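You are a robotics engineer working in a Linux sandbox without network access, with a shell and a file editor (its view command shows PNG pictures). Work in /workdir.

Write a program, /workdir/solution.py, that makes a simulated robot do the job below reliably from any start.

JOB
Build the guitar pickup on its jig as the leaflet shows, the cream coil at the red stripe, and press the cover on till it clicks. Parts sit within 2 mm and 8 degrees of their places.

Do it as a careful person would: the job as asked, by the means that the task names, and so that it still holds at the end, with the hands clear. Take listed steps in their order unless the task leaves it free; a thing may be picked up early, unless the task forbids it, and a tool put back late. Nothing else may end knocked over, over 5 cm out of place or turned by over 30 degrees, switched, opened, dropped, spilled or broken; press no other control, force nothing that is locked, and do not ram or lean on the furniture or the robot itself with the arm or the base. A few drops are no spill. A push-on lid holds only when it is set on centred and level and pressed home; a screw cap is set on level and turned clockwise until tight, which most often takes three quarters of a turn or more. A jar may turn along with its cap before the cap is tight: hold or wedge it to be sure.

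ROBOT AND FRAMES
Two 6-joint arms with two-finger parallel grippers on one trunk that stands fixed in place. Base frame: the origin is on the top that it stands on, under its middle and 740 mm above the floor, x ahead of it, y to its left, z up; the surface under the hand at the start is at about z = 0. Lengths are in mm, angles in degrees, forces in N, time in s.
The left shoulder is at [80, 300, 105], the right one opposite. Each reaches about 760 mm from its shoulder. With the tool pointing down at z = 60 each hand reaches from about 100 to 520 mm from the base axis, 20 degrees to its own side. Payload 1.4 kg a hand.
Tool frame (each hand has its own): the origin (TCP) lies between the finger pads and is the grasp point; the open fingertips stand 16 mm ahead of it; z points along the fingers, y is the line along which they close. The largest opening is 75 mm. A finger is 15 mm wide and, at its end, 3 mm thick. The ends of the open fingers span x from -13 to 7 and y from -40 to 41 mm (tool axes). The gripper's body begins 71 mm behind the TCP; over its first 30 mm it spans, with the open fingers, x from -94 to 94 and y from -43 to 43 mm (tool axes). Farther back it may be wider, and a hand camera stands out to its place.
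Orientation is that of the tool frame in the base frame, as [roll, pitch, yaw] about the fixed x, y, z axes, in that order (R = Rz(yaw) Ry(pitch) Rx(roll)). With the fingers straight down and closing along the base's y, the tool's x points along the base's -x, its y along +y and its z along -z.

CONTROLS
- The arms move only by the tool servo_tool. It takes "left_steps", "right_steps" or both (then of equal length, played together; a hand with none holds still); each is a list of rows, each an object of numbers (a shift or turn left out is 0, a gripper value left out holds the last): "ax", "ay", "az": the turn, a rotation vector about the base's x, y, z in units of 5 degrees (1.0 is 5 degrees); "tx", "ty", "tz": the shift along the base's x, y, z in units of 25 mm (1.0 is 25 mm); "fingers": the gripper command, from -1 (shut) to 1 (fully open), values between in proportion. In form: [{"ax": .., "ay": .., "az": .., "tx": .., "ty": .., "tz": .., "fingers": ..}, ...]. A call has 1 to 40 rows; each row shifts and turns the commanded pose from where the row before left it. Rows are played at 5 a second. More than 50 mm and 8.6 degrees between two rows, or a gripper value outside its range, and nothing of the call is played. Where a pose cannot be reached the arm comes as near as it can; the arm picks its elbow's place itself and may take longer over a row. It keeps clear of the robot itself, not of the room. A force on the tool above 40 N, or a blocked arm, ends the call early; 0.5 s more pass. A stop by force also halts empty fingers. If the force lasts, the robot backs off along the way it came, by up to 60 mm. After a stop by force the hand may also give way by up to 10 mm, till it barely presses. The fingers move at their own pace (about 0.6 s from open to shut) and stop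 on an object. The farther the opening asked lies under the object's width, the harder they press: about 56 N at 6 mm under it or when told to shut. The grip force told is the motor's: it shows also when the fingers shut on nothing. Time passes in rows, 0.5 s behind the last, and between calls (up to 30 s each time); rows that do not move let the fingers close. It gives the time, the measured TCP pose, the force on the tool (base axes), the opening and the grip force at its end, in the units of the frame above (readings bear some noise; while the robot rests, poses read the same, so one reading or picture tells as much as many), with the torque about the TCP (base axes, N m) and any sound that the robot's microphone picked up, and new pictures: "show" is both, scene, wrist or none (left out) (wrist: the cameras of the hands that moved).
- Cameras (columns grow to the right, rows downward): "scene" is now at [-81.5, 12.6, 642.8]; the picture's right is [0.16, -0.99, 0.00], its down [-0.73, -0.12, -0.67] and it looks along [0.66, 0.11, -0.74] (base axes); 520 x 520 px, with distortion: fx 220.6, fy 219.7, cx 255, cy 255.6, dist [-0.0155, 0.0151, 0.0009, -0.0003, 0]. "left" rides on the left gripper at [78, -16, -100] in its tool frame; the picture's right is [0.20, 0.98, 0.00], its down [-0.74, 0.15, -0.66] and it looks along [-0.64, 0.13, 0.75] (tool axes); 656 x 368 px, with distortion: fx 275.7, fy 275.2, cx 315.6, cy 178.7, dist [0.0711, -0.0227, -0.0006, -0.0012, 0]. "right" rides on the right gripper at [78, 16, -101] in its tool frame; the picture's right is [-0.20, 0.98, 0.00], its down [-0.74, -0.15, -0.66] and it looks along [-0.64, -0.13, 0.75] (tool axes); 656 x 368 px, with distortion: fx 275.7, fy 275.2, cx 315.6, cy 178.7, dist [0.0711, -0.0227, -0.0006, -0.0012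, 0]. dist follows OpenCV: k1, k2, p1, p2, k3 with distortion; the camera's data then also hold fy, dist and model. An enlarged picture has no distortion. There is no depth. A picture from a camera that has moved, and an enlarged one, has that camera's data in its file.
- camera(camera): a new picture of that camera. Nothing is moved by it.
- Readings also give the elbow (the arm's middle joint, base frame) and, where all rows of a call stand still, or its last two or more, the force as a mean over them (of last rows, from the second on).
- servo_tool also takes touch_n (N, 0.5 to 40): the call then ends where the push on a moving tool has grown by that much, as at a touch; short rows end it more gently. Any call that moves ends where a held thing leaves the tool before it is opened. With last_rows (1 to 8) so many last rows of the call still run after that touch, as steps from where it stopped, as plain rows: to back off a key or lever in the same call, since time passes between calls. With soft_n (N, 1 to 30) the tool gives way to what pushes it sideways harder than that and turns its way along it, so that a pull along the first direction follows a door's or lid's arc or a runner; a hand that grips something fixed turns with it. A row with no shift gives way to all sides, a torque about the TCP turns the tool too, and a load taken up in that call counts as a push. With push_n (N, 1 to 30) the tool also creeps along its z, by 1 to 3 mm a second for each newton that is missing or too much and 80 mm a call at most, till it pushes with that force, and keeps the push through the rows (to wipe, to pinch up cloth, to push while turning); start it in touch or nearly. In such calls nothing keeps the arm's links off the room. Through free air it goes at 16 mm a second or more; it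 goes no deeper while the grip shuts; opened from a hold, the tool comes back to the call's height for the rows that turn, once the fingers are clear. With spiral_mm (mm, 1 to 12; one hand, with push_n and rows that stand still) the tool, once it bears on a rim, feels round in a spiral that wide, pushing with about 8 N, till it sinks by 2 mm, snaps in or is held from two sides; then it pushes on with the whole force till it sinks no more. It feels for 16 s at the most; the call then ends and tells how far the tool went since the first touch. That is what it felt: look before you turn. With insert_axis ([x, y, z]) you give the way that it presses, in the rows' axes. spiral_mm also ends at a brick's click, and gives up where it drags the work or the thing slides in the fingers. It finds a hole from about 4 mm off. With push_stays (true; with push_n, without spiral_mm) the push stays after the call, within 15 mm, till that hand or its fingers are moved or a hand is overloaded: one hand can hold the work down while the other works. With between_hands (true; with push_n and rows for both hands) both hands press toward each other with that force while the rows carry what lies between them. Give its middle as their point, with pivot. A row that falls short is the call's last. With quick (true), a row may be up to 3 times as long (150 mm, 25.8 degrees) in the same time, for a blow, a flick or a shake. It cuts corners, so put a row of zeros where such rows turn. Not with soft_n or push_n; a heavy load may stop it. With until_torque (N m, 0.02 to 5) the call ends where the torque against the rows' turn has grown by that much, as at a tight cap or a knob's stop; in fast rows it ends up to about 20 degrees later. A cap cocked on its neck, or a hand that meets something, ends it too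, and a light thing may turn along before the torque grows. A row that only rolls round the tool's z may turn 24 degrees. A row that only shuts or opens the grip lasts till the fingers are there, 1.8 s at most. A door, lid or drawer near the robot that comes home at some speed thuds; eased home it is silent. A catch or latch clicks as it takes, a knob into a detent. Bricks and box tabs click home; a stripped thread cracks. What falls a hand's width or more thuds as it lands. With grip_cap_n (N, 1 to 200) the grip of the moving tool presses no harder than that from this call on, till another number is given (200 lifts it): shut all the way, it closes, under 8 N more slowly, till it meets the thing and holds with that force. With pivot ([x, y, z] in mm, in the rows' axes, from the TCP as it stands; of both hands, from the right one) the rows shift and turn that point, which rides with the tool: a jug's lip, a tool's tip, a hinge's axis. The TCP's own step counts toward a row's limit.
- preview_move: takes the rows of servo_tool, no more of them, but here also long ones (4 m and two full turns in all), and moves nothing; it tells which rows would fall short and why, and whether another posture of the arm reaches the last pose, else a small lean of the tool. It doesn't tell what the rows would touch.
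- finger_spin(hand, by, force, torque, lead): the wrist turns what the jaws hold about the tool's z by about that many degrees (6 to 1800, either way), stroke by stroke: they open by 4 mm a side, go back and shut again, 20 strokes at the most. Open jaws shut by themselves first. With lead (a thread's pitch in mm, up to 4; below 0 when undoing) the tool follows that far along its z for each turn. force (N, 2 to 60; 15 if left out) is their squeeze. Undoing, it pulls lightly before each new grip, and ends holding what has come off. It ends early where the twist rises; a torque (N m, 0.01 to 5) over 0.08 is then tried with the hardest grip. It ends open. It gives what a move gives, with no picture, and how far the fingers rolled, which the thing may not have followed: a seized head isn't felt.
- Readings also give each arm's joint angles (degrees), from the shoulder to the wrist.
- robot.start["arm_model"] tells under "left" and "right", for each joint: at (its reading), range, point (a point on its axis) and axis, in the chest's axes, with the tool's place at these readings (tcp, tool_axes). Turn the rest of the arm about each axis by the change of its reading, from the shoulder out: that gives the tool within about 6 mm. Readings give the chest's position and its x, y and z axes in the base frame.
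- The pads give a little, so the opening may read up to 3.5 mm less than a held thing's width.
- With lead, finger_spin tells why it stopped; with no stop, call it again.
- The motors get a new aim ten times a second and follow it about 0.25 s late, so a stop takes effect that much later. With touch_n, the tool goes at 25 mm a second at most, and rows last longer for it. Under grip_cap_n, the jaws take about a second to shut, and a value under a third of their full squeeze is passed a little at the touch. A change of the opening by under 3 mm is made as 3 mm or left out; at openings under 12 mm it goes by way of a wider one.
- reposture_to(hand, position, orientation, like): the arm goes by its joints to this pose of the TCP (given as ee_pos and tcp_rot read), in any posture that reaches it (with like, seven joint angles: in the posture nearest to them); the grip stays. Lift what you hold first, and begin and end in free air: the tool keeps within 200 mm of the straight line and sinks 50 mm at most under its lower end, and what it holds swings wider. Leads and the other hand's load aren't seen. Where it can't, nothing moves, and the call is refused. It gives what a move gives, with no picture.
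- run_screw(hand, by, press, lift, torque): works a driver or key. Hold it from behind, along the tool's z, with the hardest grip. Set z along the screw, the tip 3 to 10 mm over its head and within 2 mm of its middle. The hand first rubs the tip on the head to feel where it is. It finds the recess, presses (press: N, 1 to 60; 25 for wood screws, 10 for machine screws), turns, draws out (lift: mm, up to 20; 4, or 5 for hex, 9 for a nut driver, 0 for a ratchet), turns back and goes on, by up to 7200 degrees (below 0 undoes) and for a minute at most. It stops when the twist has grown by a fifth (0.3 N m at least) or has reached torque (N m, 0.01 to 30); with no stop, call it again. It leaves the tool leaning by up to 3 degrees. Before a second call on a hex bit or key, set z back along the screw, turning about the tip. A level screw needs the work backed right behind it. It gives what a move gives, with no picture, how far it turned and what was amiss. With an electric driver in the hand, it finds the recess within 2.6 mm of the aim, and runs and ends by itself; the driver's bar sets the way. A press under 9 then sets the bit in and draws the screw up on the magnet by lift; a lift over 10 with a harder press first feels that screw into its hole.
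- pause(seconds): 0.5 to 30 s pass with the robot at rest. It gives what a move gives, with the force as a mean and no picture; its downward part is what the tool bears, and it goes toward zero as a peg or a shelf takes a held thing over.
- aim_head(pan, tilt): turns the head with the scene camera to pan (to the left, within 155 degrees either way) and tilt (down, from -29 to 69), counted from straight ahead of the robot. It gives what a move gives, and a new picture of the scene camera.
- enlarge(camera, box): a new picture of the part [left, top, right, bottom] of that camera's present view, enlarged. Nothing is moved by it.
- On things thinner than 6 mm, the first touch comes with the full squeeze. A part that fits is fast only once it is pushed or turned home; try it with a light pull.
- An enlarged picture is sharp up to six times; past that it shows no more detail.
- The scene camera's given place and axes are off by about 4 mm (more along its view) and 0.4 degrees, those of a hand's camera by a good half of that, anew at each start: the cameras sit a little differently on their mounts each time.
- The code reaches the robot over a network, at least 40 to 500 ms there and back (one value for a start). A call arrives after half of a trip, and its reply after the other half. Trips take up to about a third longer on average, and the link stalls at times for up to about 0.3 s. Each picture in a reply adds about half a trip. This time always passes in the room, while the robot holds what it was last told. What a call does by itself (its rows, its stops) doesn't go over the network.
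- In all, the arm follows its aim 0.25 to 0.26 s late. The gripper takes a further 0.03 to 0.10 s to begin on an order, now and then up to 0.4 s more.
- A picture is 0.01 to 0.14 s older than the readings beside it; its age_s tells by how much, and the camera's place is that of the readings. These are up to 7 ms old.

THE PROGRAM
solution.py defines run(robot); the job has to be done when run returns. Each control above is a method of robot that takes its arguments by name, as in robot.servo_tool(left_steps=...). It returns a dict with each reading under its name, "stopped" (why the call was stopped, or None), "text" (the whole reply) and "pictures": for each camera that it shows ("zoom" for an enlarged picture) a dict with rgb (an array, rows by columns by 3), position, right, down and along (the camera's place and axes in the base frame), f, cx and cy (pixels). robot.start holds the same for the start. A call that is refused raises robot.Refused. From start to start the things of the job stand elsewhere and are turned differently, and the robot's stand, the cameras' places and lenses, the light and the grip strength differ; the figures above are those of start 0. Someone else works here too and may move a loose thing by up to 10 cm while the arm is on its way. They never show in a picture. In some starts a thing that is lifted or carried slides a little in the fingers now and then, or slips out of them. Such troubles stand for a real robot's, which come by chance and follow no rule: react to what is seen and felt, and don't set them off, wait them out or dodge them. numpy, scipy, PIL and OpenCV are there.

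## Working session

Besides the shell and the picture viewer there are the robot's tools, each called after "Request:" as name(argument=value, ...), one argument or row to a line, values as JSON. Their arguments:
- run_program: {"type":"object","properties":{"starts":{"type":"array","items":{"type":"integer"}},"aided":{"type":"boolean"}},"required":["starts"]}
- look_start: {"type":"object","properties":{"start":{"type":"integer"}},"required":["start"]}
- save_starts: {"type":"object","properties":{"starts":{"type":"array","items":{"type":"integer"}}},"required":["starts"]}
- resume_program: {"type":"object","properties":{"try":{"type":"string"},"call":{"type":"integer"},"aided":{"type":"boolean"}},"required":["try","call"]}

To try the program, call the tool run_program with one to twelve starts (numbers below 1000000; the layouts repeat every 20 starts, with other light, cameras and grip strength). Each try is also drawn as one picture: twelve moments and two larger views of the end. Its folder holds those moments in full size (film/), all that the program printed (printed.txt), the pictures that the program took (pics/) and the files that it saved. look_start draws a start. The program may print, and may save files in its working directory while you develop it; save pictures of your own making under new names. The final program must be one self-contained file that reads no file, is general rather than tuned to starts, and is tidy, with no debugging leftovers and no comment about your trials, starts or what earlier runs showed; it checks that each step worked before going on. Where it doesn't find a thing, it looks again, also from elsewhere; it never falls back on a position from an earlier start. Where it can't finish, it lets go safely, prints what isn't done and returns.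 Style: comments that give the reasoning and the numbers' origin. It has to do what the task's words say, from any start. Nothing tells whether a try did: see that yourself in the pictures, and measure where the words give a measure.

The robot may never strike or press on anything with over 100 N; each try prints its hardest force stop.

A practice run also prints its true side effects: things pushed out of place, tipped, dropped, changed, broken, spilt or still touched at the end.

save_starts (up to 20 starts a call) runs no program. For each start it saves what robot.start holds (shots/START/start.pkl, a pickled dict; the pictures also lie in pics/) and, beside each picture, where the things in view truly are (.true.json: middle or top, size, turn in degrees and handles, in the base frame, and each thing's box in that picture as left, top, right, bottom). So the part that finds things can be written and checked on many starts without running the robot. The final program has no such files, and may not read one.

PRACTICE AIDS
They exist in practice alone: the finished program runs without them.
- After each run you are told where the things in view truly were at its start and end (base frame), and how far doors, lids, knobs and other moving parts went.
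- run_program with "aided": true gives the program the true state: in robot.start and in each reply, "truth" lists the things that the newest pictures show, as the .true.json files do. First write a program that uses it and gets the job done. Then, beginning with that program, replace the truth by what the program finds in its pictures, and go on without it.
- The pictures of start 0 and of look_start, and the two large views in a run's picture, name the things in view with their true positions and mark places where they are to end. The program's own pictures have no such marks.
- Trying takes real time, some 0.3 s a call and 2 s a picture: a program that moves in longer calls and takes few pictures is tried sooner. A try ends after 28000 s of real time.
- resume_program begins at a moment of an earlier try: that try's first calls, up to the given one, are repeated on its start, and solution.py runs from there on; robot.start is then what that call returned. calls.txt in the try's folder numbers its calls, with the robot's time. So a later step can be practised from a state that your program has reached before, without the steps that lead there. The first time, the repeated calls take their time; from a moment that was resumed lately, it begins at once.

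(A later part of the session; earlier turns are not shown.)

View /workdir/pics/t.png

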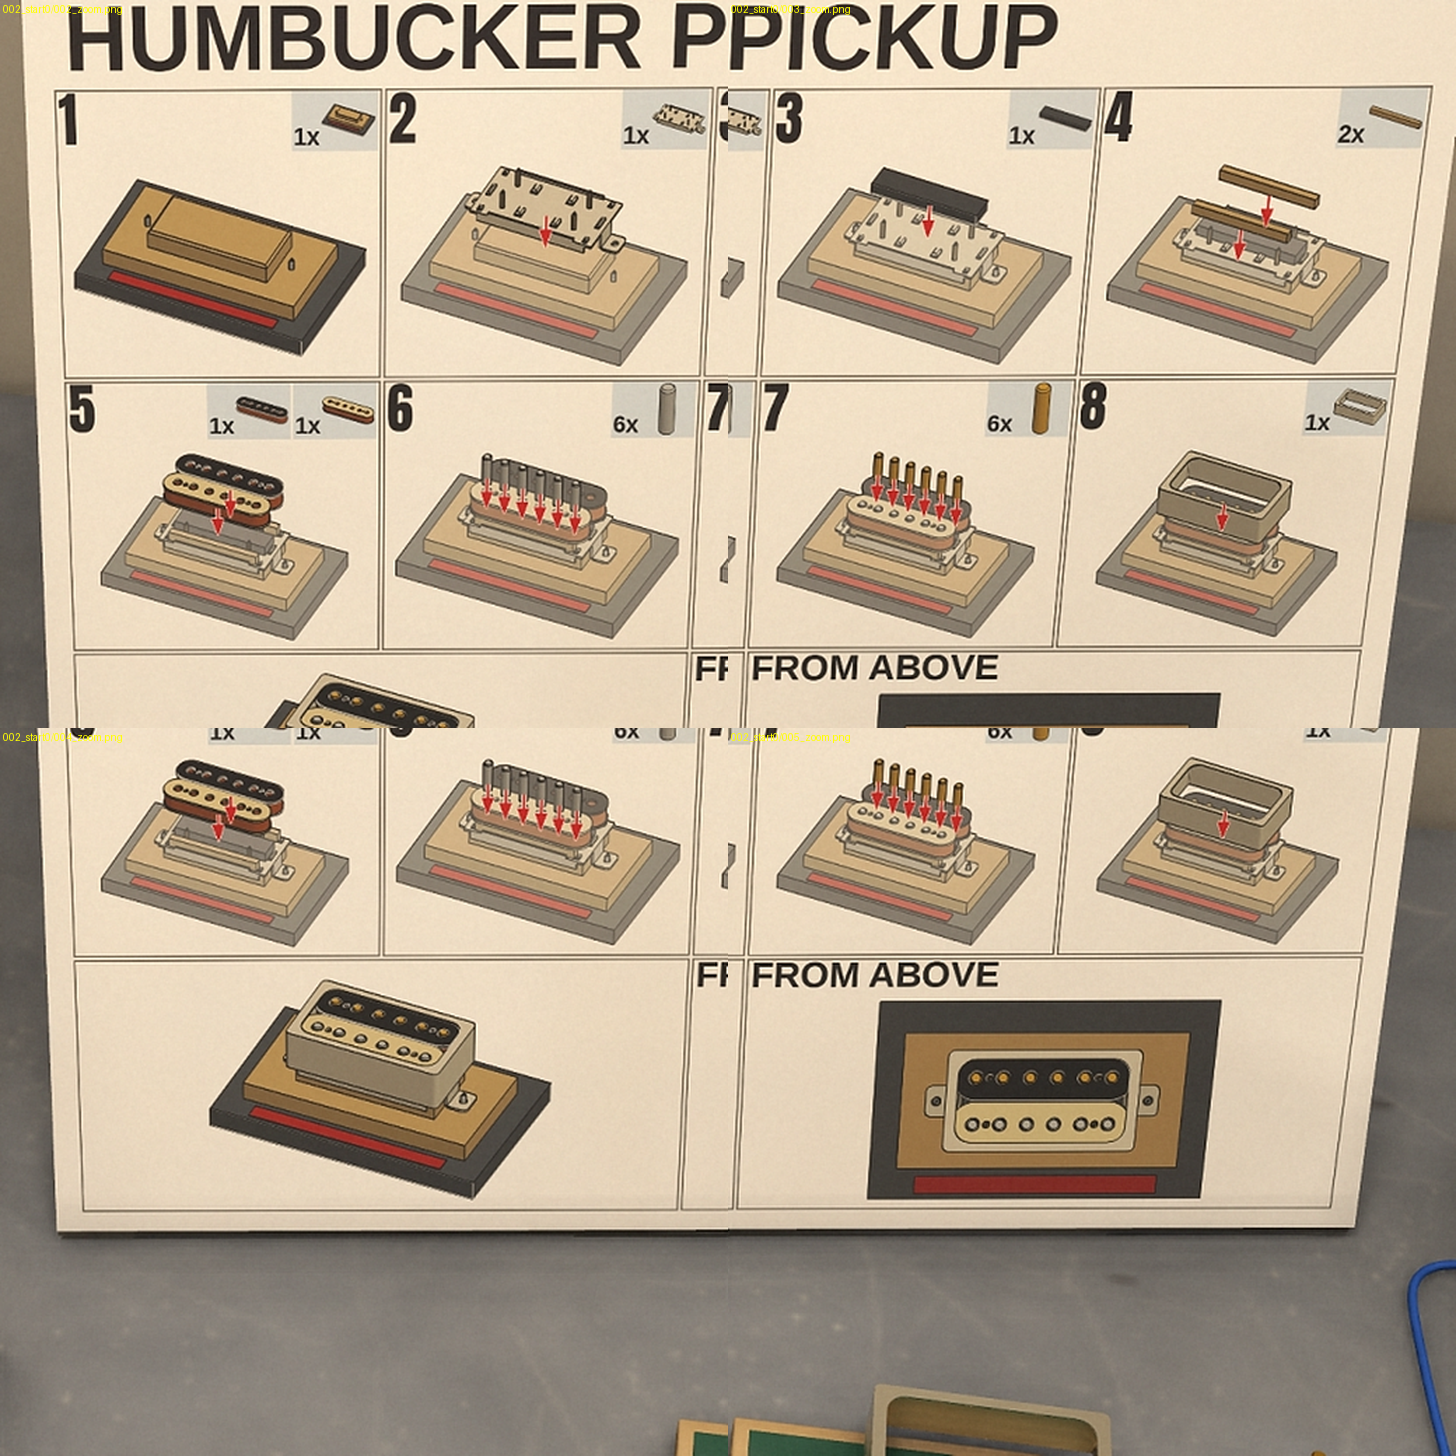

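View /workdir/pics/t2.png

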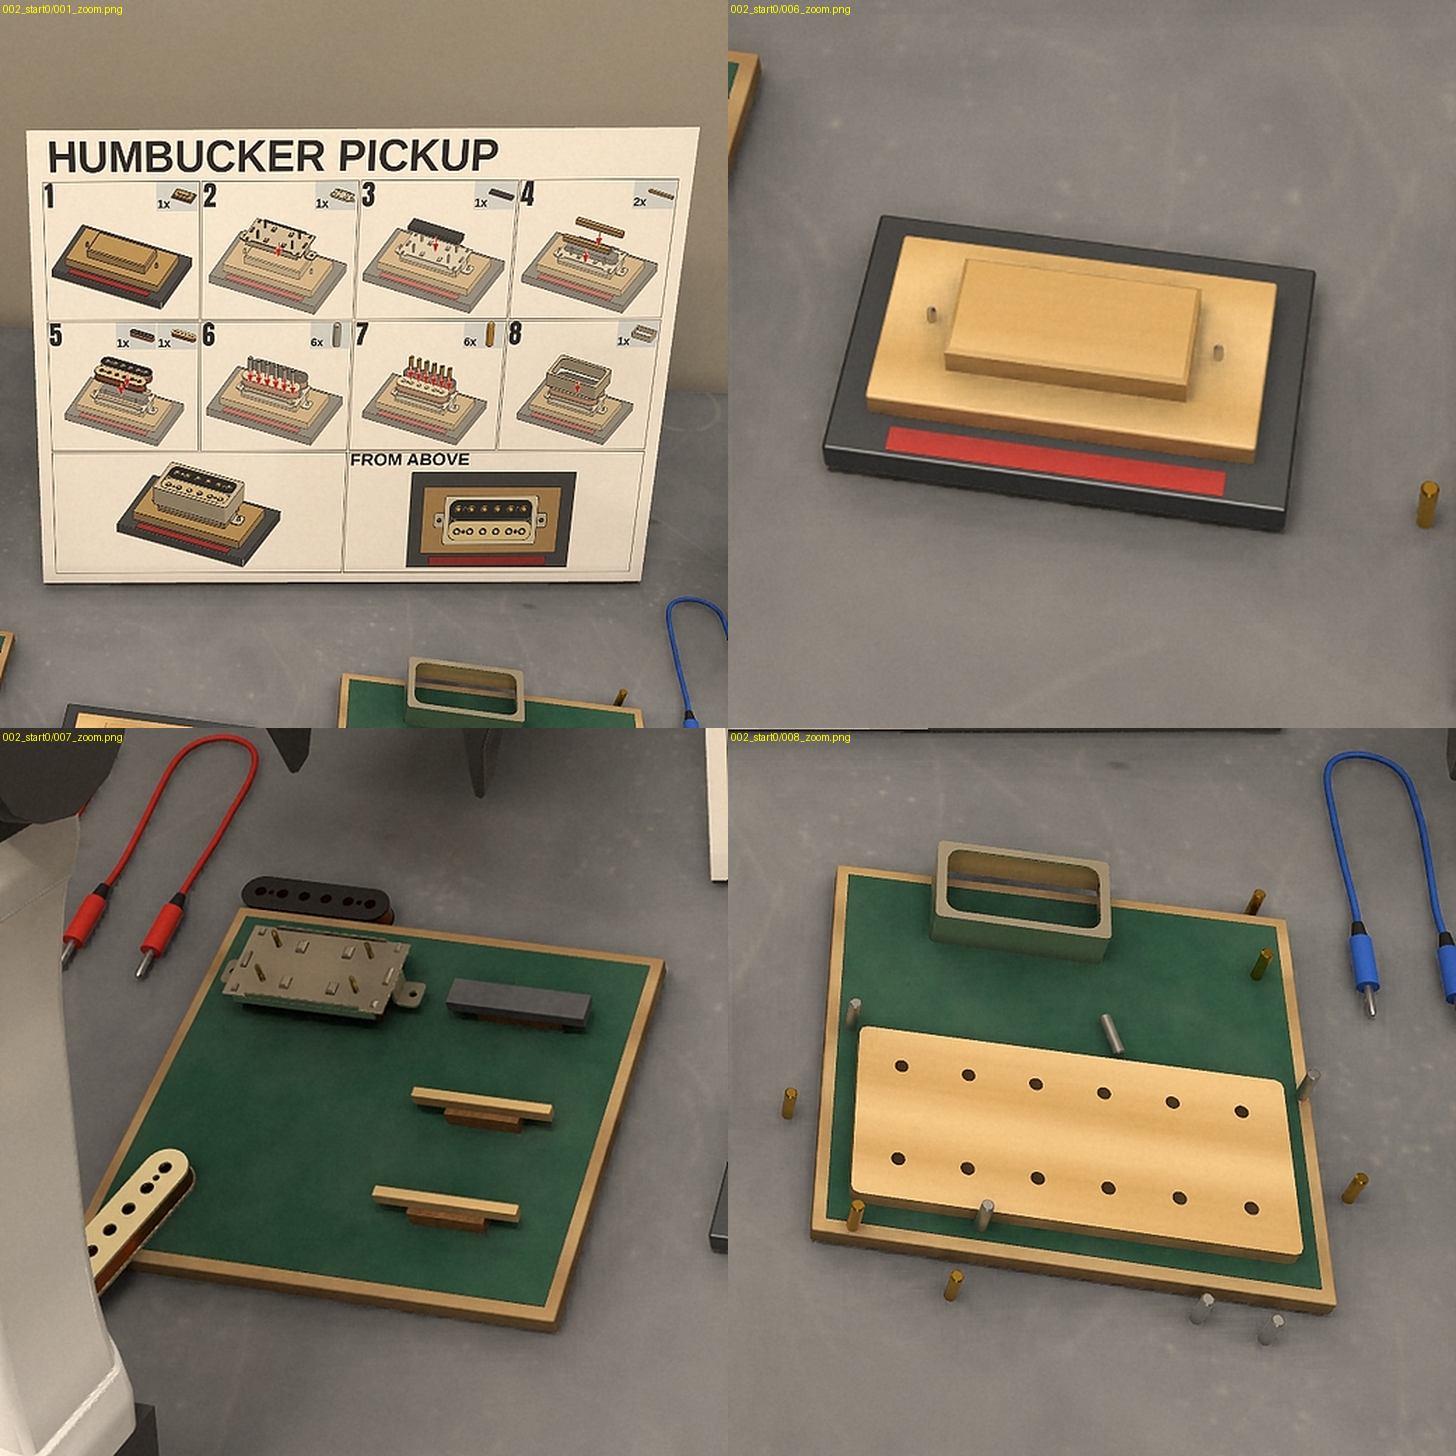

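```bash
cd /workdir; python3 - <<'EOF'
from PIL import Image, ImageDraw
o=Image.new('RGB',(4*480,5*300))
for s in range(20):
    im=Image.open(f'shots/{s}/pics/000_scene.png').crop((100,170,420,370)).resize((480,300),Image.LANCZOS)
    ImageDraw.Draw(im).text((3,3),str(s),fill=(255,255,0))
    o.paste(im,((s%4)*480,(s//4)*300))
o.save('pics/t.png')
import json,pickle
for s in range(20):
    d=pickle.load(open(f'shots/{s}/start.pkl','rb'))
    print(s,d['head pan, tilt'],d['scene']['position'] if 'scene' in d else d['pictures']['scene']['position'],d['left_ee_pos'],d['right_ee_pos'],d['pictures']['scene']['f'],d['pictures']['left']['f'],d['pictures']['right']['f'], d['chest position'])
EOF
```

```text
0 [9.1, 48.1] [-81.5  12.6 642.8] [397.6, 294.3, 115.7] [398.0, -294.7, 122.7] 220.6 275.7 275.7 [0.1, -0.1, 105.1]
1 [-9.0, 48.6] [-81.9 -12.3 642.1] [397.7, 294.2, 114.3] [398.2, -294.3, 121.5] 250.2 275.7 275.7 [-0.1, -0.0, 105.1]
2 [9.1, 64.8] [-99.3   9.7 622.1] [398.0, 294.3, 114.2] [398.5, -294.4, 122.0] 278.8 275.7 275.7 [0.0, 0.0, 105.0]
3 [-12.4, 59.6] [-93.8 -14.5 628. ] [397.4, 294.2, 114.8] [398.4, -294.1, 122.3] 253.8 275.7 275.7 [0.0, -0.1, 105.2]
4 [1.9, 55.8] [-88.2   2.4 632.6] [397.5, 294.7, 115.0] [398.2, -294.3, 121.9] 200.2 275.7 275.7 [-0.1, 0.1, 105.2]
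5 [-14.4, 67.0] [-103.2  -14.6  619.8] [398.2, 294.5, 114.7] [186.7, -629.3, 117.4] 201.0 275.7 275.7 [-0.1, 0.0, 105.1]
6 [-10.2, 61.7] [-95.8 -11.5 625.5] [397.1, 294.6, 114.0] [397.6, -294.7, 121.8] 209.4 275.7 275.7 [-0.0, 0.1, 104.9]
7 [0.3, 55.4] [-8.760e+01  4.000e-01  6.332e+02] [398.2, 293.9, 105.0] [398.2, -295.4, 122.8] 245.5 275.7 275.7 [-0.1, 0.0, 105.0]
8 [6.0, 55.3] [-87.9   7.6 633.2] [397.8, 293.6, 114.7] [398.0, -294.7, 122.4] 211.5 275.7 275.7 [-0.1, -0.1, 104.9]
9 [6.4, 51.9] [-84.5   8.5 637.6] [398.2, 294.5, 116.5] [398.1, -294.9, 123.4] 265.6 275.7 275.7 [0.1, 0.1, 104.8]
10 [-10.8, 53.8] [-87.3 -13.9 635.2] [398.9, 294.1, 114.2] [398.1, -295.0, 121.6] 267.5 275.7 275.7 [-0.1, -0.1, 105.0]
11 [-2.2, 66.4] [-100.7   -2.3  620.4] [397.5, 294.3, 119.7] [399.0, -295.1, 126.0] 251.0 275.7 275.7 [-0.1, -0.0, 104.9]
12 [10.3, 58.3] [-92.   12.4 629.5] [398.3, 294.5, 114.3] [398.6, -294.8, 122.1] 257.3 275.7 275.7 [-0.2, -0.0, 104.9]
13 [7.1, 55.4] [-88.2   9.  633. ] [398.1, 294.3, 114.4] [397.6, -295.0, 121.8] 240.1 275.7 275.7 [0.2, -0.2, 105.0]
14 [5.2, 54.2] [-86.6   6.6 634.7] [397.4, 294.1, 106.7] [398.4, -295.4, 120.8] 212.9 275.7 275.7 [0.0, 0.2, 105.0]
15 [-1.2, 58.1] [-90.6  -1.5 629.8] [395.2, 294.7, 116.2] [398.4, -295.4, 122.1] 198.2 275.7 275.7 [0.1, -0.0, 105.1]
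16 [-11.8, 62.3] [-96.8 -13.3 624.8] [397.4, 294.0, 114.3] [397.7, -294.5, 121.8] 240.0 275.7 275.7 [0.1, 0.2, 105.1]
17 [-10.6, 61.1] [-95.2 -12.2 626.2] [398.1, 294.7, 114.5] [398.1, -294.6, 122.3] 244.2 275.7 275.7 [-0.2, 0.0, 104.8]
18 [0.1, 52.6] [-8.470e+01  2.000e-01  6.367e+02] [397.5, 294.2, 106.8] [398.1, -294.5, 121.9] 235.5 275.7 275.7 [-0.1, 0.2, 104.9]
19 [-18.9, 52.7] [-88.9 -24.4 636.6] [397.3, 294.5, 113.8] [398.7, -294.8, 121.8] 247.8 275.7 275.7 [0.1, 0.1, 104.9]
```

View /workdir/pics/t.png

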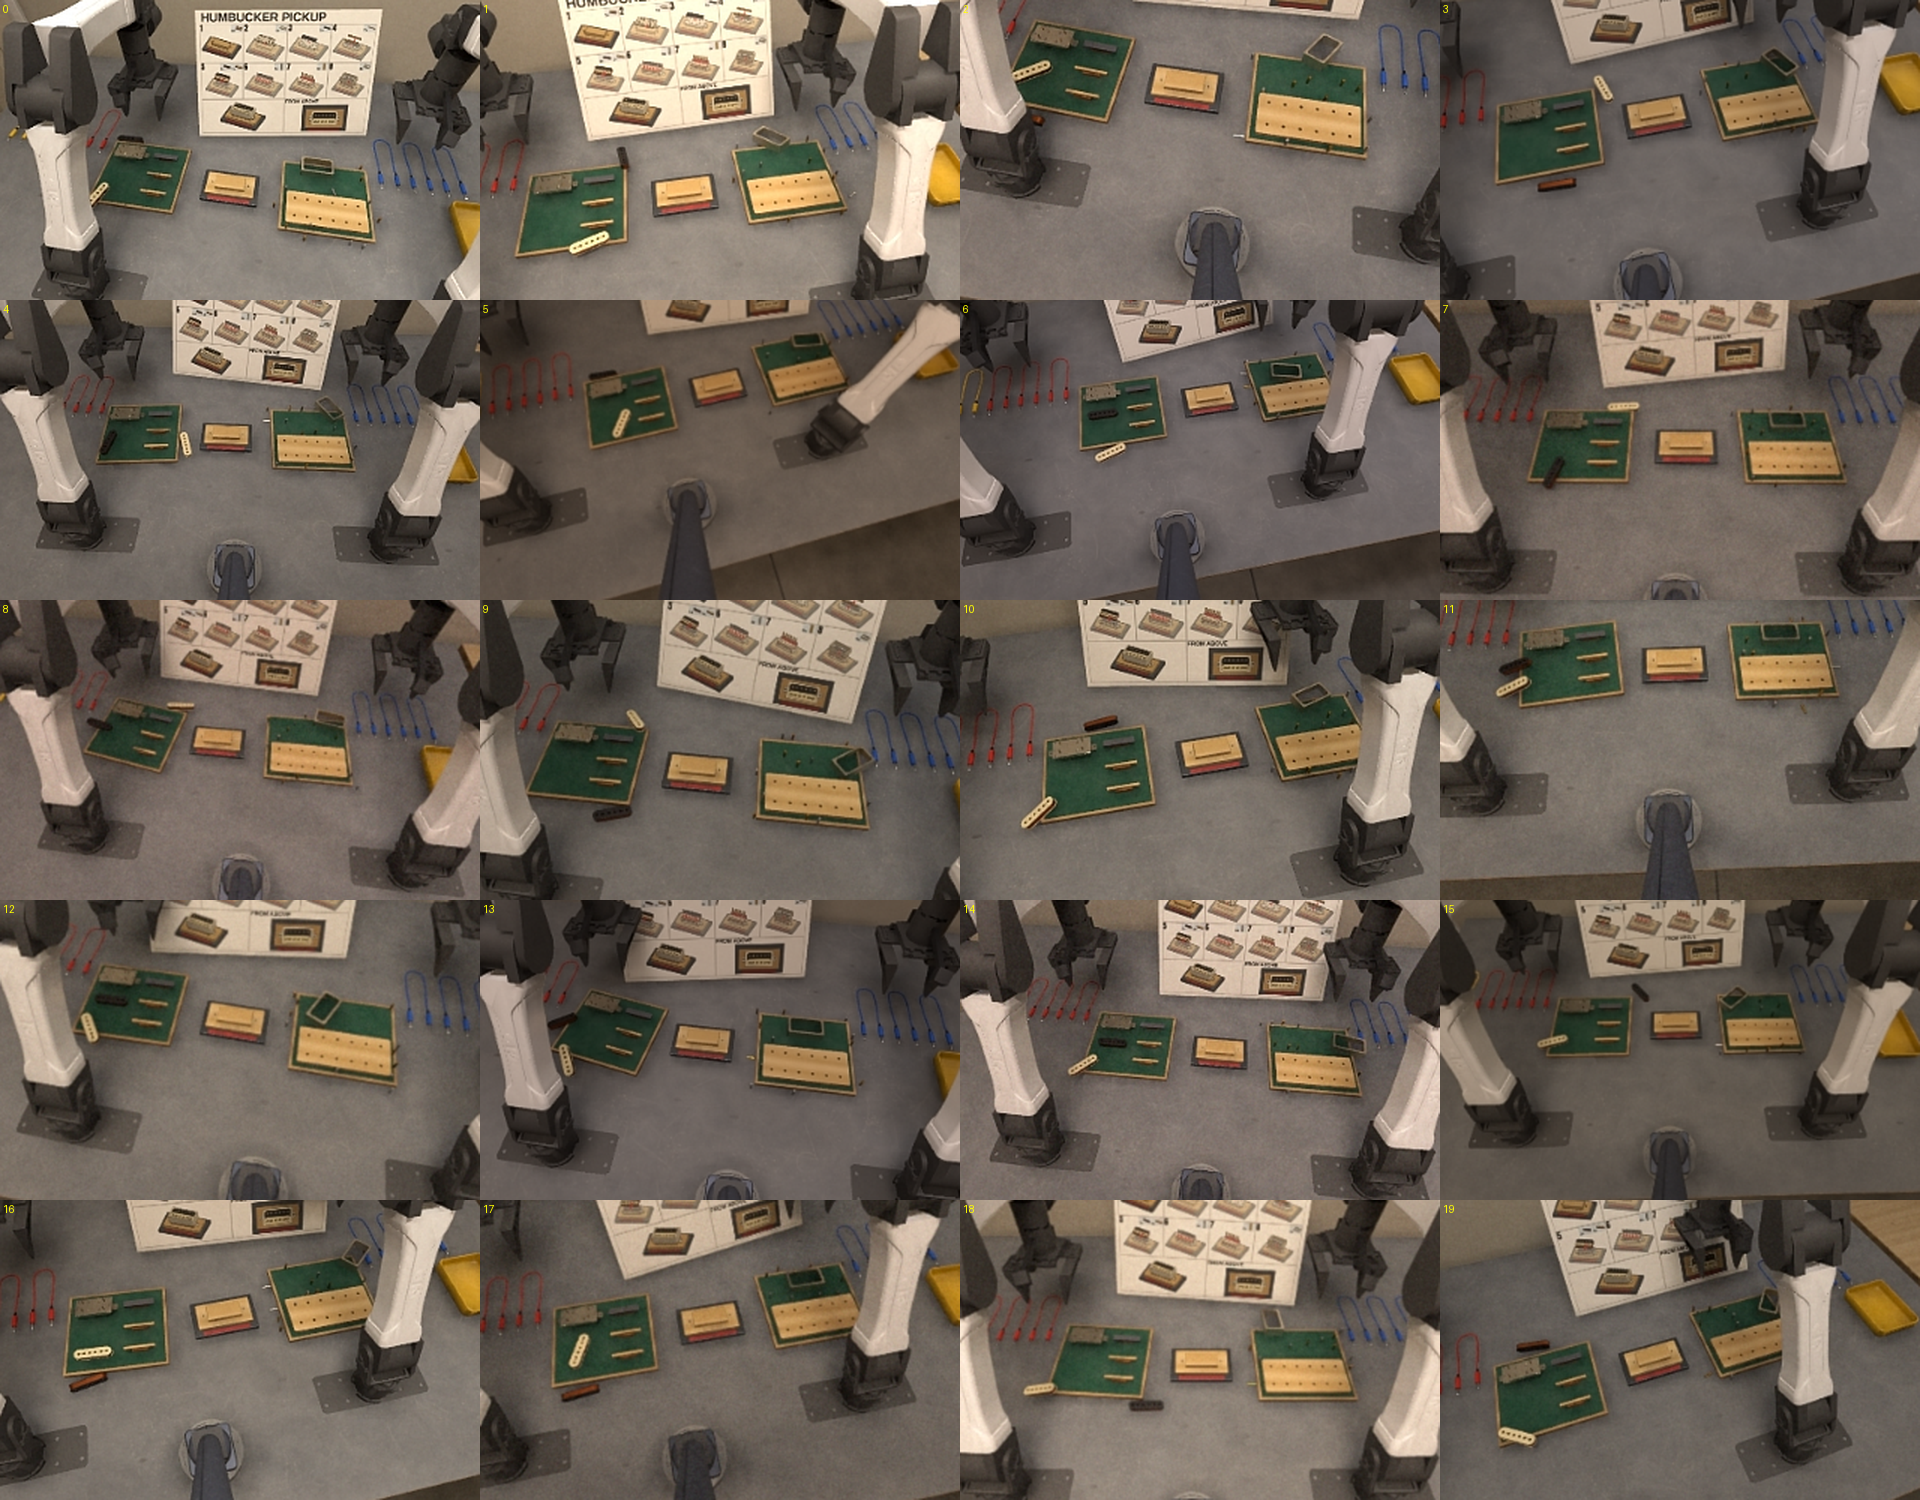

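```bash
cd /workdir; cat > solution.py <<'EOF'
import json, numpy as np
def proj(p,X):
    d=np.array(X,float)-p["position"]
    return np.array([p["cx"]+p["f"]*d@p["right"]/(d@p["along"]),p["cy"]+p["f"]*d@p["down"]/(d@p["along"])])
def run(robot):
    T={}
    def add(r):
        for t in r.get("truth") or []:
            T[(t["name"],str(t.get("centre")))]=t
    add(robot.start)
    r=robot.aim_head(pan=0,tilt=55); add(r)
    p=r["pictures"]["scene"]
    for X,h in (([310,290,10],170),([300,80,10],100),([300,-130,10],150),([350,-70,10],70),([350,-190,10],70),([240,-70,10],70),([240,-190,10],70),([560,40,100],220)):
        c=proj(p,X); s=h*p["f"]/720
        r=robot.enlarge(camera="scene",box=[int(c[0]-s),int(c[1]-s),int(c[0]+s),int(c[1]+s)]); add(r)
    json.dump(list(T.values()),open("truth.json","w"))
EOF
```

```text
(no output)
```

Request:
run_program(
  starts=[0,1,2,3,4,5,6,7,8,9],
  aided=true,
)

```text
start 0: the program ran to its end; ended at 3 s after 9 calls; force stops 0; side effects: none; picture: runs/003_start0/film.png
truly, at the start (base frame, mm): pickup baseplate middle [350.0, 325.0, 29.0], turned -90.0 degrees; bar magnet middle [350.0, 240.0, 23.0], turned -90.0 degrees; maple spacer middle [300.0, 240.0, 23.0], turned -90.0 degrees; maple spacer middle [255.0, 240.0, 23.0], turned -90.0 degrees; cream coil bobbin middle [230.0, 359.0, 18.0], turned -18.0 degrees; black coil bobbin middle [400.0, 349.0, 6.0], turned -90.0 degrees; gold pole piece middle [397.0, -208.0, 9.0], turned -20.0 degrees; open pickup cover middle [374.0, -106.0, 22.0], turned -91.0 degrees; blue mini plug middle [374.0, -288.0, 5.0], turned 90.0 degrees; blue mini plug middle [374.0, -322.0, 5.0], turned 90.0 degrees; blue mini plug middle [374.0, -252.0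, 5.0], turned 90.0 degrees; blue harness lead middle [449.0, -270.0, 2.0]; blue mini plug middle [374.0, -358.0, 5.0], turned 90.0 degrees; blue harness lead middle [449.0, -340.0, 2.0]; coil parts board middle [305.0, 285.0, 14.0], turned -90.0 degrees; blue mini plug middle [374.0, -392.0, 5.0], turned 90.0 degrees
truly, at the end (base frame, mm): pickup baseplate middle [350.0, 325.0, 29.0], turned -90.0 degrees; bar magnet middle [350.0, 240.0, 23.0], turned -90.0 degrees; maple spacer middle [300.0, 240.0, 23.0], turned -90.0 degrees; maple spacer middle [255.0, 240.0, 23.0], turned -90.0 degrees; cream coil bobbin middle [230.0, 359.0, 18.0], turned -18.0 degrees; black coil bobbin middle [400.0, 349.0, 6.0], turned -90.0 degrees; silver pole piece middle [309.0, -40.0, 21.0], turned -37.0 degrees; silver pole piece middle [319.0, -144.0, 14.0], turned 107.0 degrees; gold pole piece middle [397.0, -208.0, 9.0], turned -20.0 degrees; open pickup cover middle [374.0, -106.0, 22.0], turned -91.0 degrees; blue mini plug middle [374.0, -288.0, 5.0], turned 90.0 degrees; blue mini plug middle [374.0, -322.0, 5.0], turned 90.0 degrees; blue mini plug middle [374.0, -252.0, 5.0], turned 90.0 degrees; blue harness lead middle [449.0, -270.0, 2.0]; blue mini plug middle [374.0, -358.0, 5.0], turned 90.0 degrees; blue harness lead middle [449.0, -340.0, 2.0]

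start 1: the program ran to its end; ended at 2 s after 9 calls; force stops 0; side effects: none; picture: runs/003_start1/film.png
truly, at the start (base frame, mm): pickup baseplate middle [350.0, 225.0, 29.0], turned -90.0 degrees; bar magnet middle [350.0, 140.0, 23.0], turned -90.0 degrees; maple spacer middle [300.0, 140.0, 23.0], turned -90.0 degrees; maple spacer middle [255.0, 140.0, 23.0], turned -90.0 degrees; cream coil bobbin middle [222.0, 152.0, 18.0], turned 107.0 degrees; black coil bobbin middle [404.0, 96.0, 14.0], turned -169.0 degrees; silver pole piece middle [360.0, -323.0, 9.0], turned -135.0 degrees; silver pole piece middle [401.0, -144.0, 9.0], turned -148.0 degrees; gold pole piece middle [388.0, -294.0, 21.0], turned 80.0 degrees; open pickup cover middle [400.0, -217.0, 20.0], turned 40.0 degrees; red mini plug middle [374.0, 312.0, 5.0], turned 90.0 degrees; red mini plug middle [374.0, 348.0, 5.0], turned 90.0 degrees; red harness lead middle [449.0, 330.0, 2.0]; blue mini plug middle [374.0, -352.0, 5.0], turned 90.0 degrees; red mini plug middle [374.0, 382.0, 5.0], turned 90.0 degrees; blue harness lead middle [449.0, -370.0, 2.0]
truly, at the end (base frame, mm): pickup baseplate middle [350.0, 225.0, 29.0], turned -90.0 degrees; bar magnet middle [350.0, 140.0, 23.0], turned -90.0 degrees; maple spacer middle [300.0, 140.0, 23.0], turned -90.0 degrees; maple spacer middle [255.0, 140.0, 23.0], turned -90.0 degrees; cream coil bobbin middle [222.0, 152.0, 18.0], turned 107.0 degrees; black coil bobbin middle [404.0, 96.0, 14.0], turned -169.0 degrees; silver pole piece middle [323.0, -140.0, 21.0], turned -127.0 degrees; silver pole piece middle [360.0, -323.0, 9.0], turned -135.0 degrees; silver pole piece middle [401.0, -144.0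, 9.0], turned -148.0 degrees; silver pole piece middle [337.0, -179.0, 21.0], turned -57.0 degrees; gold pole piece middle [388.0, -294.0, 21.0], turned 80.0 degrees; gold pole piece middle [317.0, -120.0, 9.0], turned -116.0 degrees; open pickup cover middle [400.0, -217.0, 20.0], turned 40.0 degrees; red mini plug middle [374.0, 312.0, 5.0], turned 90.0 degrees; red mini plug middle [374.0, 348.0, 5.0], turned 90.0 degrees; red harness lead middle [449.0, 330.0, 2.0]

start 2: the program ran to its end; ended at 5 s after 9 calls; force stops 0; side effects: none; picture: runs/003_start2/film.png
truly, at the start (base frame, mm): pickup baseplate middle [304.0, 320.0, 29.0], turned -93.0 degrees; bar magnet middle [299.0, 235.0, 23.0], turned -93.0 degrees; maple spacer middle [249.0, 238.0, 23.0], turned -93.0 degrees; maple spacer middle [204.0, 241.0, 23.0], turned -93.0 degrees; cream coil bobbin middle [234.0, 338.0, 18.0], turned -55.0 degrees; black coil bobbin middle [154.0, 326.0, 9.0], turned -97.0 degrees; open pickup cover middle [354.0, -143.0, 19.0], turned 148.0 degrees; blue harness lead middle [399.0, -270.0, 2.0]; blue harness lead middle [399.0, -340.0, 2.0]; blue mini plug middle [324.0, -288.0, 5.0], turned 90.0 degrees; blue mini plug middle [324.0, -322.0, 5.0], turned 90.0 degrees; blue mini plug middle [324.0, -252.0, 5.0], turned 90.0 degrees; blue mini plug middle [324.0, -358.0, 5.0], turned 90.0 degrees; blue harness lead middle [399.0, -410.0, 2.0]; blue mini plug middle [324.0, -392.0, 5.0], turned 90.0 degrees; coil parts board middle [257.0, 283.0, 14.0], turned -93.0 degrees
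truly, at the end (base frame, mm): pickup baseplate middle [304.0, 320.0, 29.0], turned -93.0 degrees; bar magnet middle [299.0, 235.0, 23.0], turned -93.0 degrees; maple spacer middle [249.0, 238.0, 23.0], turned -93.0 degrees; maple spacer middle [204.0, 241.0, 23.0], turned -93.0 degrees; cream coil bobbin middle [234.0, 338.0, 18.0], turned -55.0 degrees; black coil bobbin middle [154.0, 326.0, 9.0], turned -97.0 degrees; silver pole piece middle [332.0, -25.0, 9.0], turned -169.0 degrees; open pickup cover middle [354.0, -143.0, 19.0], turned 148.0 degrees; blue harness lead middle [399.0, -270.0, 2.0]; blue harness lead middle [399.0, -340.0, 2.0]; blue mini plug middle [324.0, -288.0, 5.0], turned 90.0 degrees; blue mini plug middle [324.0, -322.0, 5.0], turned 90.0 degrees; blue mini plug middle [324.0, -252.0, 5.0], turned 90.0 degrees; blue mini plug middle [324.0, -358.0, 5.0], turned 90.0 degrees; blue harness lead middle [399.0, -410.0, 2.0]; blue mini plug middle [324.0, -392.0, 5.0], turned 90.0 degrees

start 3: the program ran to its end; ended at 5 s after 9 calls; force stops 0; side effects: none; picture: runs/003_start3/film.png
truly, at the start (base frame, mm): pickup baseplate middle [350.0, 175.0, 29.0], turned -90.0 degrees; bar magnet middle [350.0, 90.0, 23.0], turned -90.0 degrees; maple spacer middle [300.0, 90.0, 23.0], turned -90.0 degrees; maple spacer middle [255.0, 90.0, 23.0], turned -90.0 degrees; cream coil bobbin middle [388.0, 22.0, 6.0], turned 17.0 degrees; black coil bobbin middle [196.0, 125.0, 9.0], turned 87.0 degrees; silver pole piece middle [381.0, -259.0, 21.0], turned 45.0 degrees; silver pole piece middle [357.0, -183.0, 21.0], turned -71.0 degrees; gold pole piece middle [394.0, -236.0, 9.0], turned -152.0 degrees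; gold pole piece middle [347.0, -265.0, 21.0], turned -52.0 degrees; open pickup cover middle [363.0, -340.0, 22.0], turned 25.0 degrees; red mini plug middle [374.0, 298.0, 5.0], turned 90.0 degrees; red mini plug middle [374.0, 262.0, 5.0], turned 90.0 degrees; red mini plug middle [374.0, 332.0, 5.0], turned 90.0 degrees; red harness lead middle [449.0, 280.0, 2.0]; red mini plug middle [374.0, 368.0, 5.0], turned 90.0 degrees
truly, at the end (base frame, mm): pickup baseplate middle [350.0, 175.0, 29.0], turned -90.0 degrees; bar magnet middle [350.0, 90.0, 23.0], turned -90.0 degrees; maple spacer middle [300.0, 90.0, 23.0], turned -90.0 degrees; maple spacer middle [255.0, 90.0, 23.0], turned -90.0 degrees; cream coil bobbin middle [388.0, 22.0, 6.0], turned 17.0 degrees; black coil bobbin middle [196.0, 125.0, 9.0], turned 87.0 degrees; silver pole piece middle [381.0, -259.0, 21.0], turned 45.0 degrees; silver pole piece middle [357.0, -183.0, 21.0], turned -71.0 degrees; silver pole piece middle [336.0, -167.0, 9.0], turned -80.0 degrees; gold pole piece middle [394.0, -236.0, 9.0], turned -152.0 degrees; gold pole piece middle [347.0, -265.0, 21.0], turned -52.0 degrees; open pickup cover middle [363.0, -340.0, 22.0], turned 25.0 degrees; red mini plug middle [374.0, 298.0, 5.0], turned 90.0 degrees; red mini plug middle [374.0, 262.0, 5.0], turned 90.0 degrees; red mini plug middle [374.0, 332.0, 5.0], turned 90.0 degrees; red harness lead middle [449.0, 280.0, 2.0]

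start 4: the program ran to its end; ended at 5 s after 9 calls; force stops 0; side effects: none; picture: runs/003_start4/film.png
truly, at the start (base frame, mm): pickup baseplate middle [348.0, 284.0, 29.0], turned -86.0 degrees; bar magnet middle [354.0, 200.0, 23.0], turned -86.0 degrees; maple spacer middle [304.0, 196.0, 23.0], turned -86.0 degrees; maple spacer middle [260.0, 193.0, 23.0], turned -86.0 degrees; cream coil bobbin middle [276.0, 127.0, 6.0], turned -162.0 degrees; black coil bobbin middle [268.0, 311.0, 18.0], turned -11.0 degrees; gold pole piece middle [391.0, -72.0, 9.0], turned -12.0 degrees; gold pole piece middle [386.0, -160.0, 21.0], turned 60.0 degrees; gold pole piece middle [387.0, -129.0, 21.0], turned 100.0 degrees; open pickup cover middle [387.0, -230.0, 22.0], turned -147.0 degrees; blue mini plug middle [374.0, -302.0, 5.0], turned 90.0 degrees; blue mini plug middle [374.0, -338.0, 5.0], turned 90.0 degrees; red mini plug middle [374.0, 362.0, 5.0], turned 90.0 degrees; blue harness lead middle [449.0, -320.0, 2.0]; blue mini plug middle [374.0, -372.0, 5.0], turned 90.0 degrees; coil parts board middle [306.0, 241.0, 14.0], turned -86.0 degrees
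truly, at the end (base frame, mm): pickup baseplate middle [348.0, 284.0, 29.0], turned -86.0 degrees; bar magnet middle [354.0, 200.0, 23.0], turned -86.0 degrees; maple spacer middle [304.0, 196.0, 23.0], turned -86.0 degrees; maple spacer middle [260.0, 193.0, 23.0], turned -86.0 degrees; cream coil bobbin middle [276.0, 127.0, 6.0], turned -162.0 degrees; black coil bobbin middle [268.0, 311.0, 18.0], turned -11.0 degrees; silver pole piece middle [359.0, -69.0, 2.0], turned 180.0 degrees; silver pole piece middle [346.0, -116.0, 21.0], turned 80.0 degrees; gold pole piece middle [311.0, -154.0, 21.0], turned 144.0 degrees; gold pole piece middle [391.0, -72.0, 9.0], turned -12.0 degrees; gold pole piece middle [386.0, -160.0, 21.0], turned 60.0 degrees; gold pole piece middle [387.0, -129.0, 21.0], turned 100.0 degrees; gold pole piece middle [317.0, -187.0, 21.0], turned 73.0 degrees; open pickup cover middle [387.0, -230.0, 22.0], turned -147.0 degrees; blue mini plug middle [374.0, -302.0, 5.0], turned 90.0 degrees; blue mini plug middle [374.0, -338.0, 5.0], turned 90.0 degrees

start 5: the program ran to its end; ended at 3 s after 9 calls; force stops 0; side effects: none; picture: runs/003_start5/film.png
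truly, at the start (base frame, mm): pickup baseplate middle [300.0, 125.0, 29.0], turned -90.0 degrees; bar magnet middle [300.0, 40.0, 23.0], turned -90.0 degrees; maple spacer middle [250.0, 40.0, 23.0], turned -90.0 degrees; maple spacer middle [205.0, 40.0, 23.0], turned -90.0 degrees; cream coil bobbin middle [208.0, 105.0, 18.0], turned 151.0 degrees; black coil bobbin middle [351.0, 134.0, 6.0], turned 86.0 degrees; gold pole piece middle [270.0, -406.0, 21.0], turned -101.0 degrees; gold pole piece middle [295.0, -416.0, 21.0], turned -95.0 degrees; open pickup cover middle [312.0, -360.0, 22.0], turned 80.0 degrees; yellow scrap tray middle [215.0, -632.0, 13.0], turned -90.0 degrees; red harness lead middle [399.0, 300.0, 2.0]; red harness lead middle [399.0, 230.0, 2.0]; red mini plug middle [324.0, 282.0, 5.0], turned 90.0 degrees; red mini plug middle [324.0, 318.0, 5.0], turned 90.0 degrees; red harness lead middle [399.0, 370.0, 2.0]; red mini plug middle [324.0, 248.0, 5.0], turned 90.0 degrees
truly, at the end (base frame, mm): pickup baseplate middle [300.0, 125.0, 29.0], turned -90.0 degrees; bar magnet middle [300.0, 40.0, 23.0], turned -90.0 degrees; maple spacer middle [250.0, 40.0, 23.0], turned -90.0 degrees; maple spacer middle [205.0, 40.0, 23.0], turned -90.0 degrees; cream coil bobbin middle [208.0, 105.0, 18.0], turned 151.0 degrees; black coil bobbin middle [351.0, 134.0, 6.0], turned 86.0 degrees; gold pole piece middle [270.0, -406.0, 21.0], turned -101.0 degrees; gold pole piece middle [295.0, -416.0, 21.0], turned -95.0 degrees; open pickup cover middle [312.0, -360.0, 22.0], turned 80.0 degrees; yellow scrap tray middle [215.0, -632.0, 13.0], turned -90.0 degrees; red harness lead middle [399.0, 300.0, 2.0]; red harness lead middle [399.0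, 230.0, 2.0]; red mini plug middle [324.0, 282.0, 5.0], turned 90.0 degrees; red mini plug middle [324.0, 318.0, 5.0], turned 90.0 degrees; red harness lead middle [399.0, 370.0, 2.0]; red mini plug middle [324.0, 248.0, 5.0], turned 90.0 degrees

start 6: the program ran to its end; ended at 3 s after 9 calls; force stops 0; side effects: none; picture: runs/003_start6/film.png
truly, at the start (base frame, mm): pickup baseplate middle [350.0, 125.0, 29.0], turned -90.0 degrees; bar magnet middle [350.0, 40.0, 23.0], turned -90.0 degrees; maple spacer middle [300.0, 40.0, 23.0], turned -90.0 degrees; maple spacer middle [255.0, 40.0, 23.0], turned -90.0 degrees; cream coil bobbin middle [204.0, 115.0, 6.0], turned -72.0 degrees; black coil bobbin middle [297.0, 125.0, 18.0], turned -90.0 degrees; silver pole piece middle [397.0, -365.0, 9.0], turned 5.0 degrees; silver pole piece middle [394.0, -233.0, 9.0], turned -163.0 degrees; silver pole piece middle [378.0, -264.0, 21.0], turned -61.0 degrees; silver pole piece middle [364.0, -220.0, 2.0], turned 0.0 degrees; gold pole piece middle [322.0, -424.0, 9.0], turned 62.0 degrees; gold pole piece middle [345.0, -381.0, 21.0], turned -141.0 degrees; open pickup cover middle [334.0, -314.0, 22.0], turned 76.0 degrees; red mini plug middle [374.0, 282.0, 5.0], turned 90.0 degrees; red mini plug middle [374.0, 318.0, 5.0], turned 90.0 degrees; red mini plug middle [374.0, 248.0, 5.0], turned 90.0 degrees
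truly, at the end (base frame, mm): pickup baseplate middle [350.0, 125.0, 29.0], turned -90.0 degrees; bar magnet middle [350.0, 40.0, 23.0], turned -90.0 degrees; maple spacer middle [300.0, 40.0, 23.0], turned -90.0 degrees; maple spacer middle [255.0, 40.0, 23.0], turned -90.0 degrees; cream coil bobbin middle [204.0, 115.0, 6.0], turned -72.0 degrees; black coil bobbin middle [297.0, 125.0, 18.0], turned -90.0 degrees; silver pole piece middle [397.0, -365.0, 9.0], turned 5.0 degrees; silver pole piece middle [394.0, -233.0, 9.0], turned -163.0 degrees; silver pole piece middle [378.0, -264.0, 21.0], turned -61.0 degrees; silver pole piece middle [364.0, -220.0, 2.0], turned 0.0 degrees; gold pole piece middle [322.0, -424.0, 9.0], turned 62.0 degrees; gold pole piece middle [345.0, -381.0, 21.0], turned -141.0 degrees; open pickup cover middle [334.0, -314.0, 22.0], turned 76.0 degrees; red mini plug middle [374.0, 282.0, 5.0], turned 90.0 degrees; red mini plug middle [374.0, 318.0, 5.0], turned 90.0 degrees; red mini plug middle [374.0, 248.0, 5.0], turned 90.0 degrees

start 7: the program ran to its end; ended at 2 s after 9 calls; force stops 0; side effects: none; picture: runs/003_start7/film.png
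truly, at the start (base frame, mm): pickup baseplate middle [350.0, 225.0, 29.0], turned -90.0 degrees; bar magnet middle [350.0, 140.0, 23.0], turned -90.0 degrees; maple spacer middle [300.0, 140.0, 23.0], turned -90.0 degrees; maple spacer middle [255.0, 140.0, 23.0], turned -90.0 degrees; cream coil bobbin middle [400.0, 113.0, 6.0], turned -86.0 degrees; black coil bobbin middle [235.0, 230.0, 18.0], turned -16.0 degrees; silver pole piece middle [381.0, -160.0, 21.0], turned -110.0 degrees; silver pole piece middle [394.0, -198.0, 9.0], turned -34.0 degrees; gold pole piece middle [351.0, -280.0, 21.0], turned -141.0 degrees; gold pole piece middle [400.0, -247.0, 9.0], turned -179.0 degrees; open pickup cover middle [353.0, -225.0, 22.0], turned -90.0 degrees; red mini plug middle [374.0, 312.0, 5.0], turned 90.0 degrees; red mini plug middle [374.0, 348.0, 5.0], turned 90.0 degrees; red harness lead middle [449.0, 330.0, 2.0]; blue mini plug middle [374.0, -352.0, 5.0], turned 90.0 degrees; red mini plug middle [374.0, 382.0, 5.0], turned 90.0 degrees
truly, at the end (base frame, mm): pickup baseplate middle [350.0, 225.0, 29.0], turned -90.0 degrees; bar magnet middle [350.0, 140.0, 23.0], turned -90.0 degrees; maple spacer middle [300.0, 140.0, 23.0], turned -90.0 degrees; maple spacer middle [255.0, 140.0, 23.0], turned -90.0 degrees; cream coil bobbin middle [400.0, 113.0, 6.0], turned -86.0 degrees; black coil bobbin middle [235.0, 230.0, 18.0], turned -16.0 degrees; silver pole piece middle [381.0, -160.0, 21.0], turned -110.0 degrees; silver pole piece middle [384.0, -119.0, 9.0], turned 130.0 degrees; silver pole piece middle [394.0, -198.0, 9.0], turned -34.0 degrees; gold pole piece middle [326.0, -172.0, 21.0], turned -78.0 degrees; gold pole piece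 middle [339.0, -149.0, 21.0], turned 101.0 degrees; gold pole piece middle [351.0, -280.0, 21.0], turned -141.0 degrees; gold pole piece middle [400.0, -247.0, 9.0], turned -179.0 degrees; open pickup cover middle [353.0, -225.0, 22.0], turned -90.0 degrees; red mini plug middle [374.0, 312.0, 5.0], turned 90.0 degrees; red mini plug middle [374.0, 348.0, 5.0], turned 90.0 degrees

start 8: the program ran to its end; ended at 2 s after 9 calls; force stops 0; side effects: none; picture: runs/003_start8/film.png
truly, at the start (base frame, mm): pickup baseplate middle [357.0, 307.0, 29.0], turned -100.0 degrees; bar magnet middle [343.0, 223.0, 23.0], turned -100.0 degrees; maple spacer middle [294.0, 232.0, 23.0], turned -100.0 degrees; maple spacer middle [250.0, 239.0, 23.0], turned -100.0 degrees; cream coil bobbin middle [391.0, 187.0, 12.0], turned 102.0 degrees; black coil bobbin middle [313.0, 367.0, 18.0], turned 77.0 degrees; gold pole piece middle [394.0, -123.0, 9.0], turned -4.0 degrees; open pickup cover middle [379.0, -178.0, 22.0], turned 78.0 degrees; blue mini plug middle [374.0, -288.0, 5.0], turned 90.0 degrees; blue mini plug middle [374.0, -322.0, 5.0], turned 90.0 degrees; blue mini plug middle [374.0, -252.0, 5.0], turned 90.0 degrees; blue harness lead middle [449.0, -270.0, 2.0]; blue mini plug middle [374.0, -358.0, 5.0], turned 90.0 degrees; blue harness lead middle [449.0, -340.0, 2.0]; coil parts board middle [306.0, 275.0, 14.0], turned -100.0 degrees; blue mini plug middle [374.0, -392.0, 5.0], turned 90.0 degrees
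truly, at the end (base frame, mm): pickup baseplate middle [357.0, 307.0, 29.0], turned -100.0 degrees; bar magnet middle [343.0, 223.0, 23.0], turned -100.0 degrees; maple spacer middle [294.0, 232.0, 23.0], turned -100.0 degrees; maple spacer middle [250.0, 239.0, 23.0], turned -100.0 degrees; cream coil bobbin middle [391.0, 187.0, 12.0], turned 102.0 degrees; black coil bobbin middle [313.0, 367.0, 18.0], turned 77.0 degrees; silver pole piece middle [362.0, -96.0, 21.0], turned -66.0 degrees; silver pole piece middle [373.0, -50.0, 21.0], turned 47.0 degrees; silver pole piece middle [318.0, -58.0, 21.0], turned 56.0 degrees; gold pole piece middle [343.0, -79.0, 21.0], turned 62.0 degrees; gold pole piece middle [394.0, -123.0, 9.0], turned -4.0 degrees; gold pole piece middle [366.0, -32.0, 21.0], turned 76.0 degrees; gold pole piece middle [334.0, -192.0, 21.0], turned 148.0 degrees; open pickup cover middle [379.0, -178.0, 22.0], turned 78.0 degrees; blue mini plug middle [374.0, -288.0, 5.0], turned 90.0 degrees; blue mini plug middle [374.0, -322.0, 5.0], turned 90.0 degrees

start 9: the program ran to its end; ended at 3 s after 9 calls; force stops 0; side effects: none; picture: runs/003_start9/film.png
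truly, at the start (base frame, mm): pickup baseplate middle [350.0, 325.0, 29.0], turned -90.0 degrees; bar magnet middle [350.0, 240.0, 23.0], turned -90.0 degrees; maple spacer middle [300.0, 240.0, 23.0], turned -90.0 degrees; maple spacer middle [255.0, 240.0, 23.0], turned -90.0 degrees; cream coil bobbin middle [404.0, 222.0, 14.0], turned -143.0 degrees; black coil bobbin middle [202.0, 216.0, 6.0], turned -73.0 degrees; silver pole piece middle [401.0, -75.0, 9.0], turned -116.0 degrees; gold pole piece middle [395.0, -199.0, 9.0], turned -179.0 degrees; gold pole piece middle [402.0, -95.0, 9.0], turned -80.0 degrees; open pickup cover middle [344.0, -201.0, 22.0], turned 125.0 degrees; blue mini plug middle [374.0, -288.0, 5.0], turned 90.0 degrees; blue mini plug middle [374.0, -322.0, 5.0], turned 90.0 degrees; blue mini plug middle [374.0, -252.0, 5.0], turned 90.0 degrees; blue harness lead middle [449.0, -270.0, 2.0]; blue mini plug middle [374.0, -358.0, 5.0], turned 90.0 degrees; blue harness lead middle [449.0, -340.0, 2.0]
truly, at the end (base frame, mm): pickup baseplate middle [350.0, 325.0, 29.0], turned -90.0 degrees; bar magnet middle [350.0, 240.0, 23.0], turned -90.0 degrees; maple spacer middle [300.0, 240.0, 23.0], turned -90.0 degrees; maple spacer middle [255.0, 240.0, 23.0], turned -90.0 degrees; cream coil bobbin middle [404.0, 222.0, 14.0], turned -143.0 degrees; black coil bobbin middle [202.0, 216.0, 6.0], turned -73.0 degrees; silver pole piece middle [341.0, -127.0, 21.0], turned -55.0 degrees; silver pole piece middle [401.0, -75.0, 9.0], turned -116.0 degrees; gold pole piece middle [395.0, -199.0, 9.0], turned -179.0 degrees; gold pole piece middle [330.0, -101.0, 21.0], turned 151.0 degrees; gold pole piece middle [402.0, -95.0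, 9.0], turned -80.0 degrees; gold pole piece middle [350.0, -77.0, 21.0], turned 93.0 degrees; open pickup cover middle [344.0, -201.0, 22.0], turned 125.0 degrees; blue mini plug middle [374.0, -288.0, 5.0], turned 90.0 degrees; blue mini plug middle [374.0, -322.0, 5.0], turned 90.0 degrees; blue mini plug middle [374.0, -252.0, 5.0], turned 90.0 degrees
```

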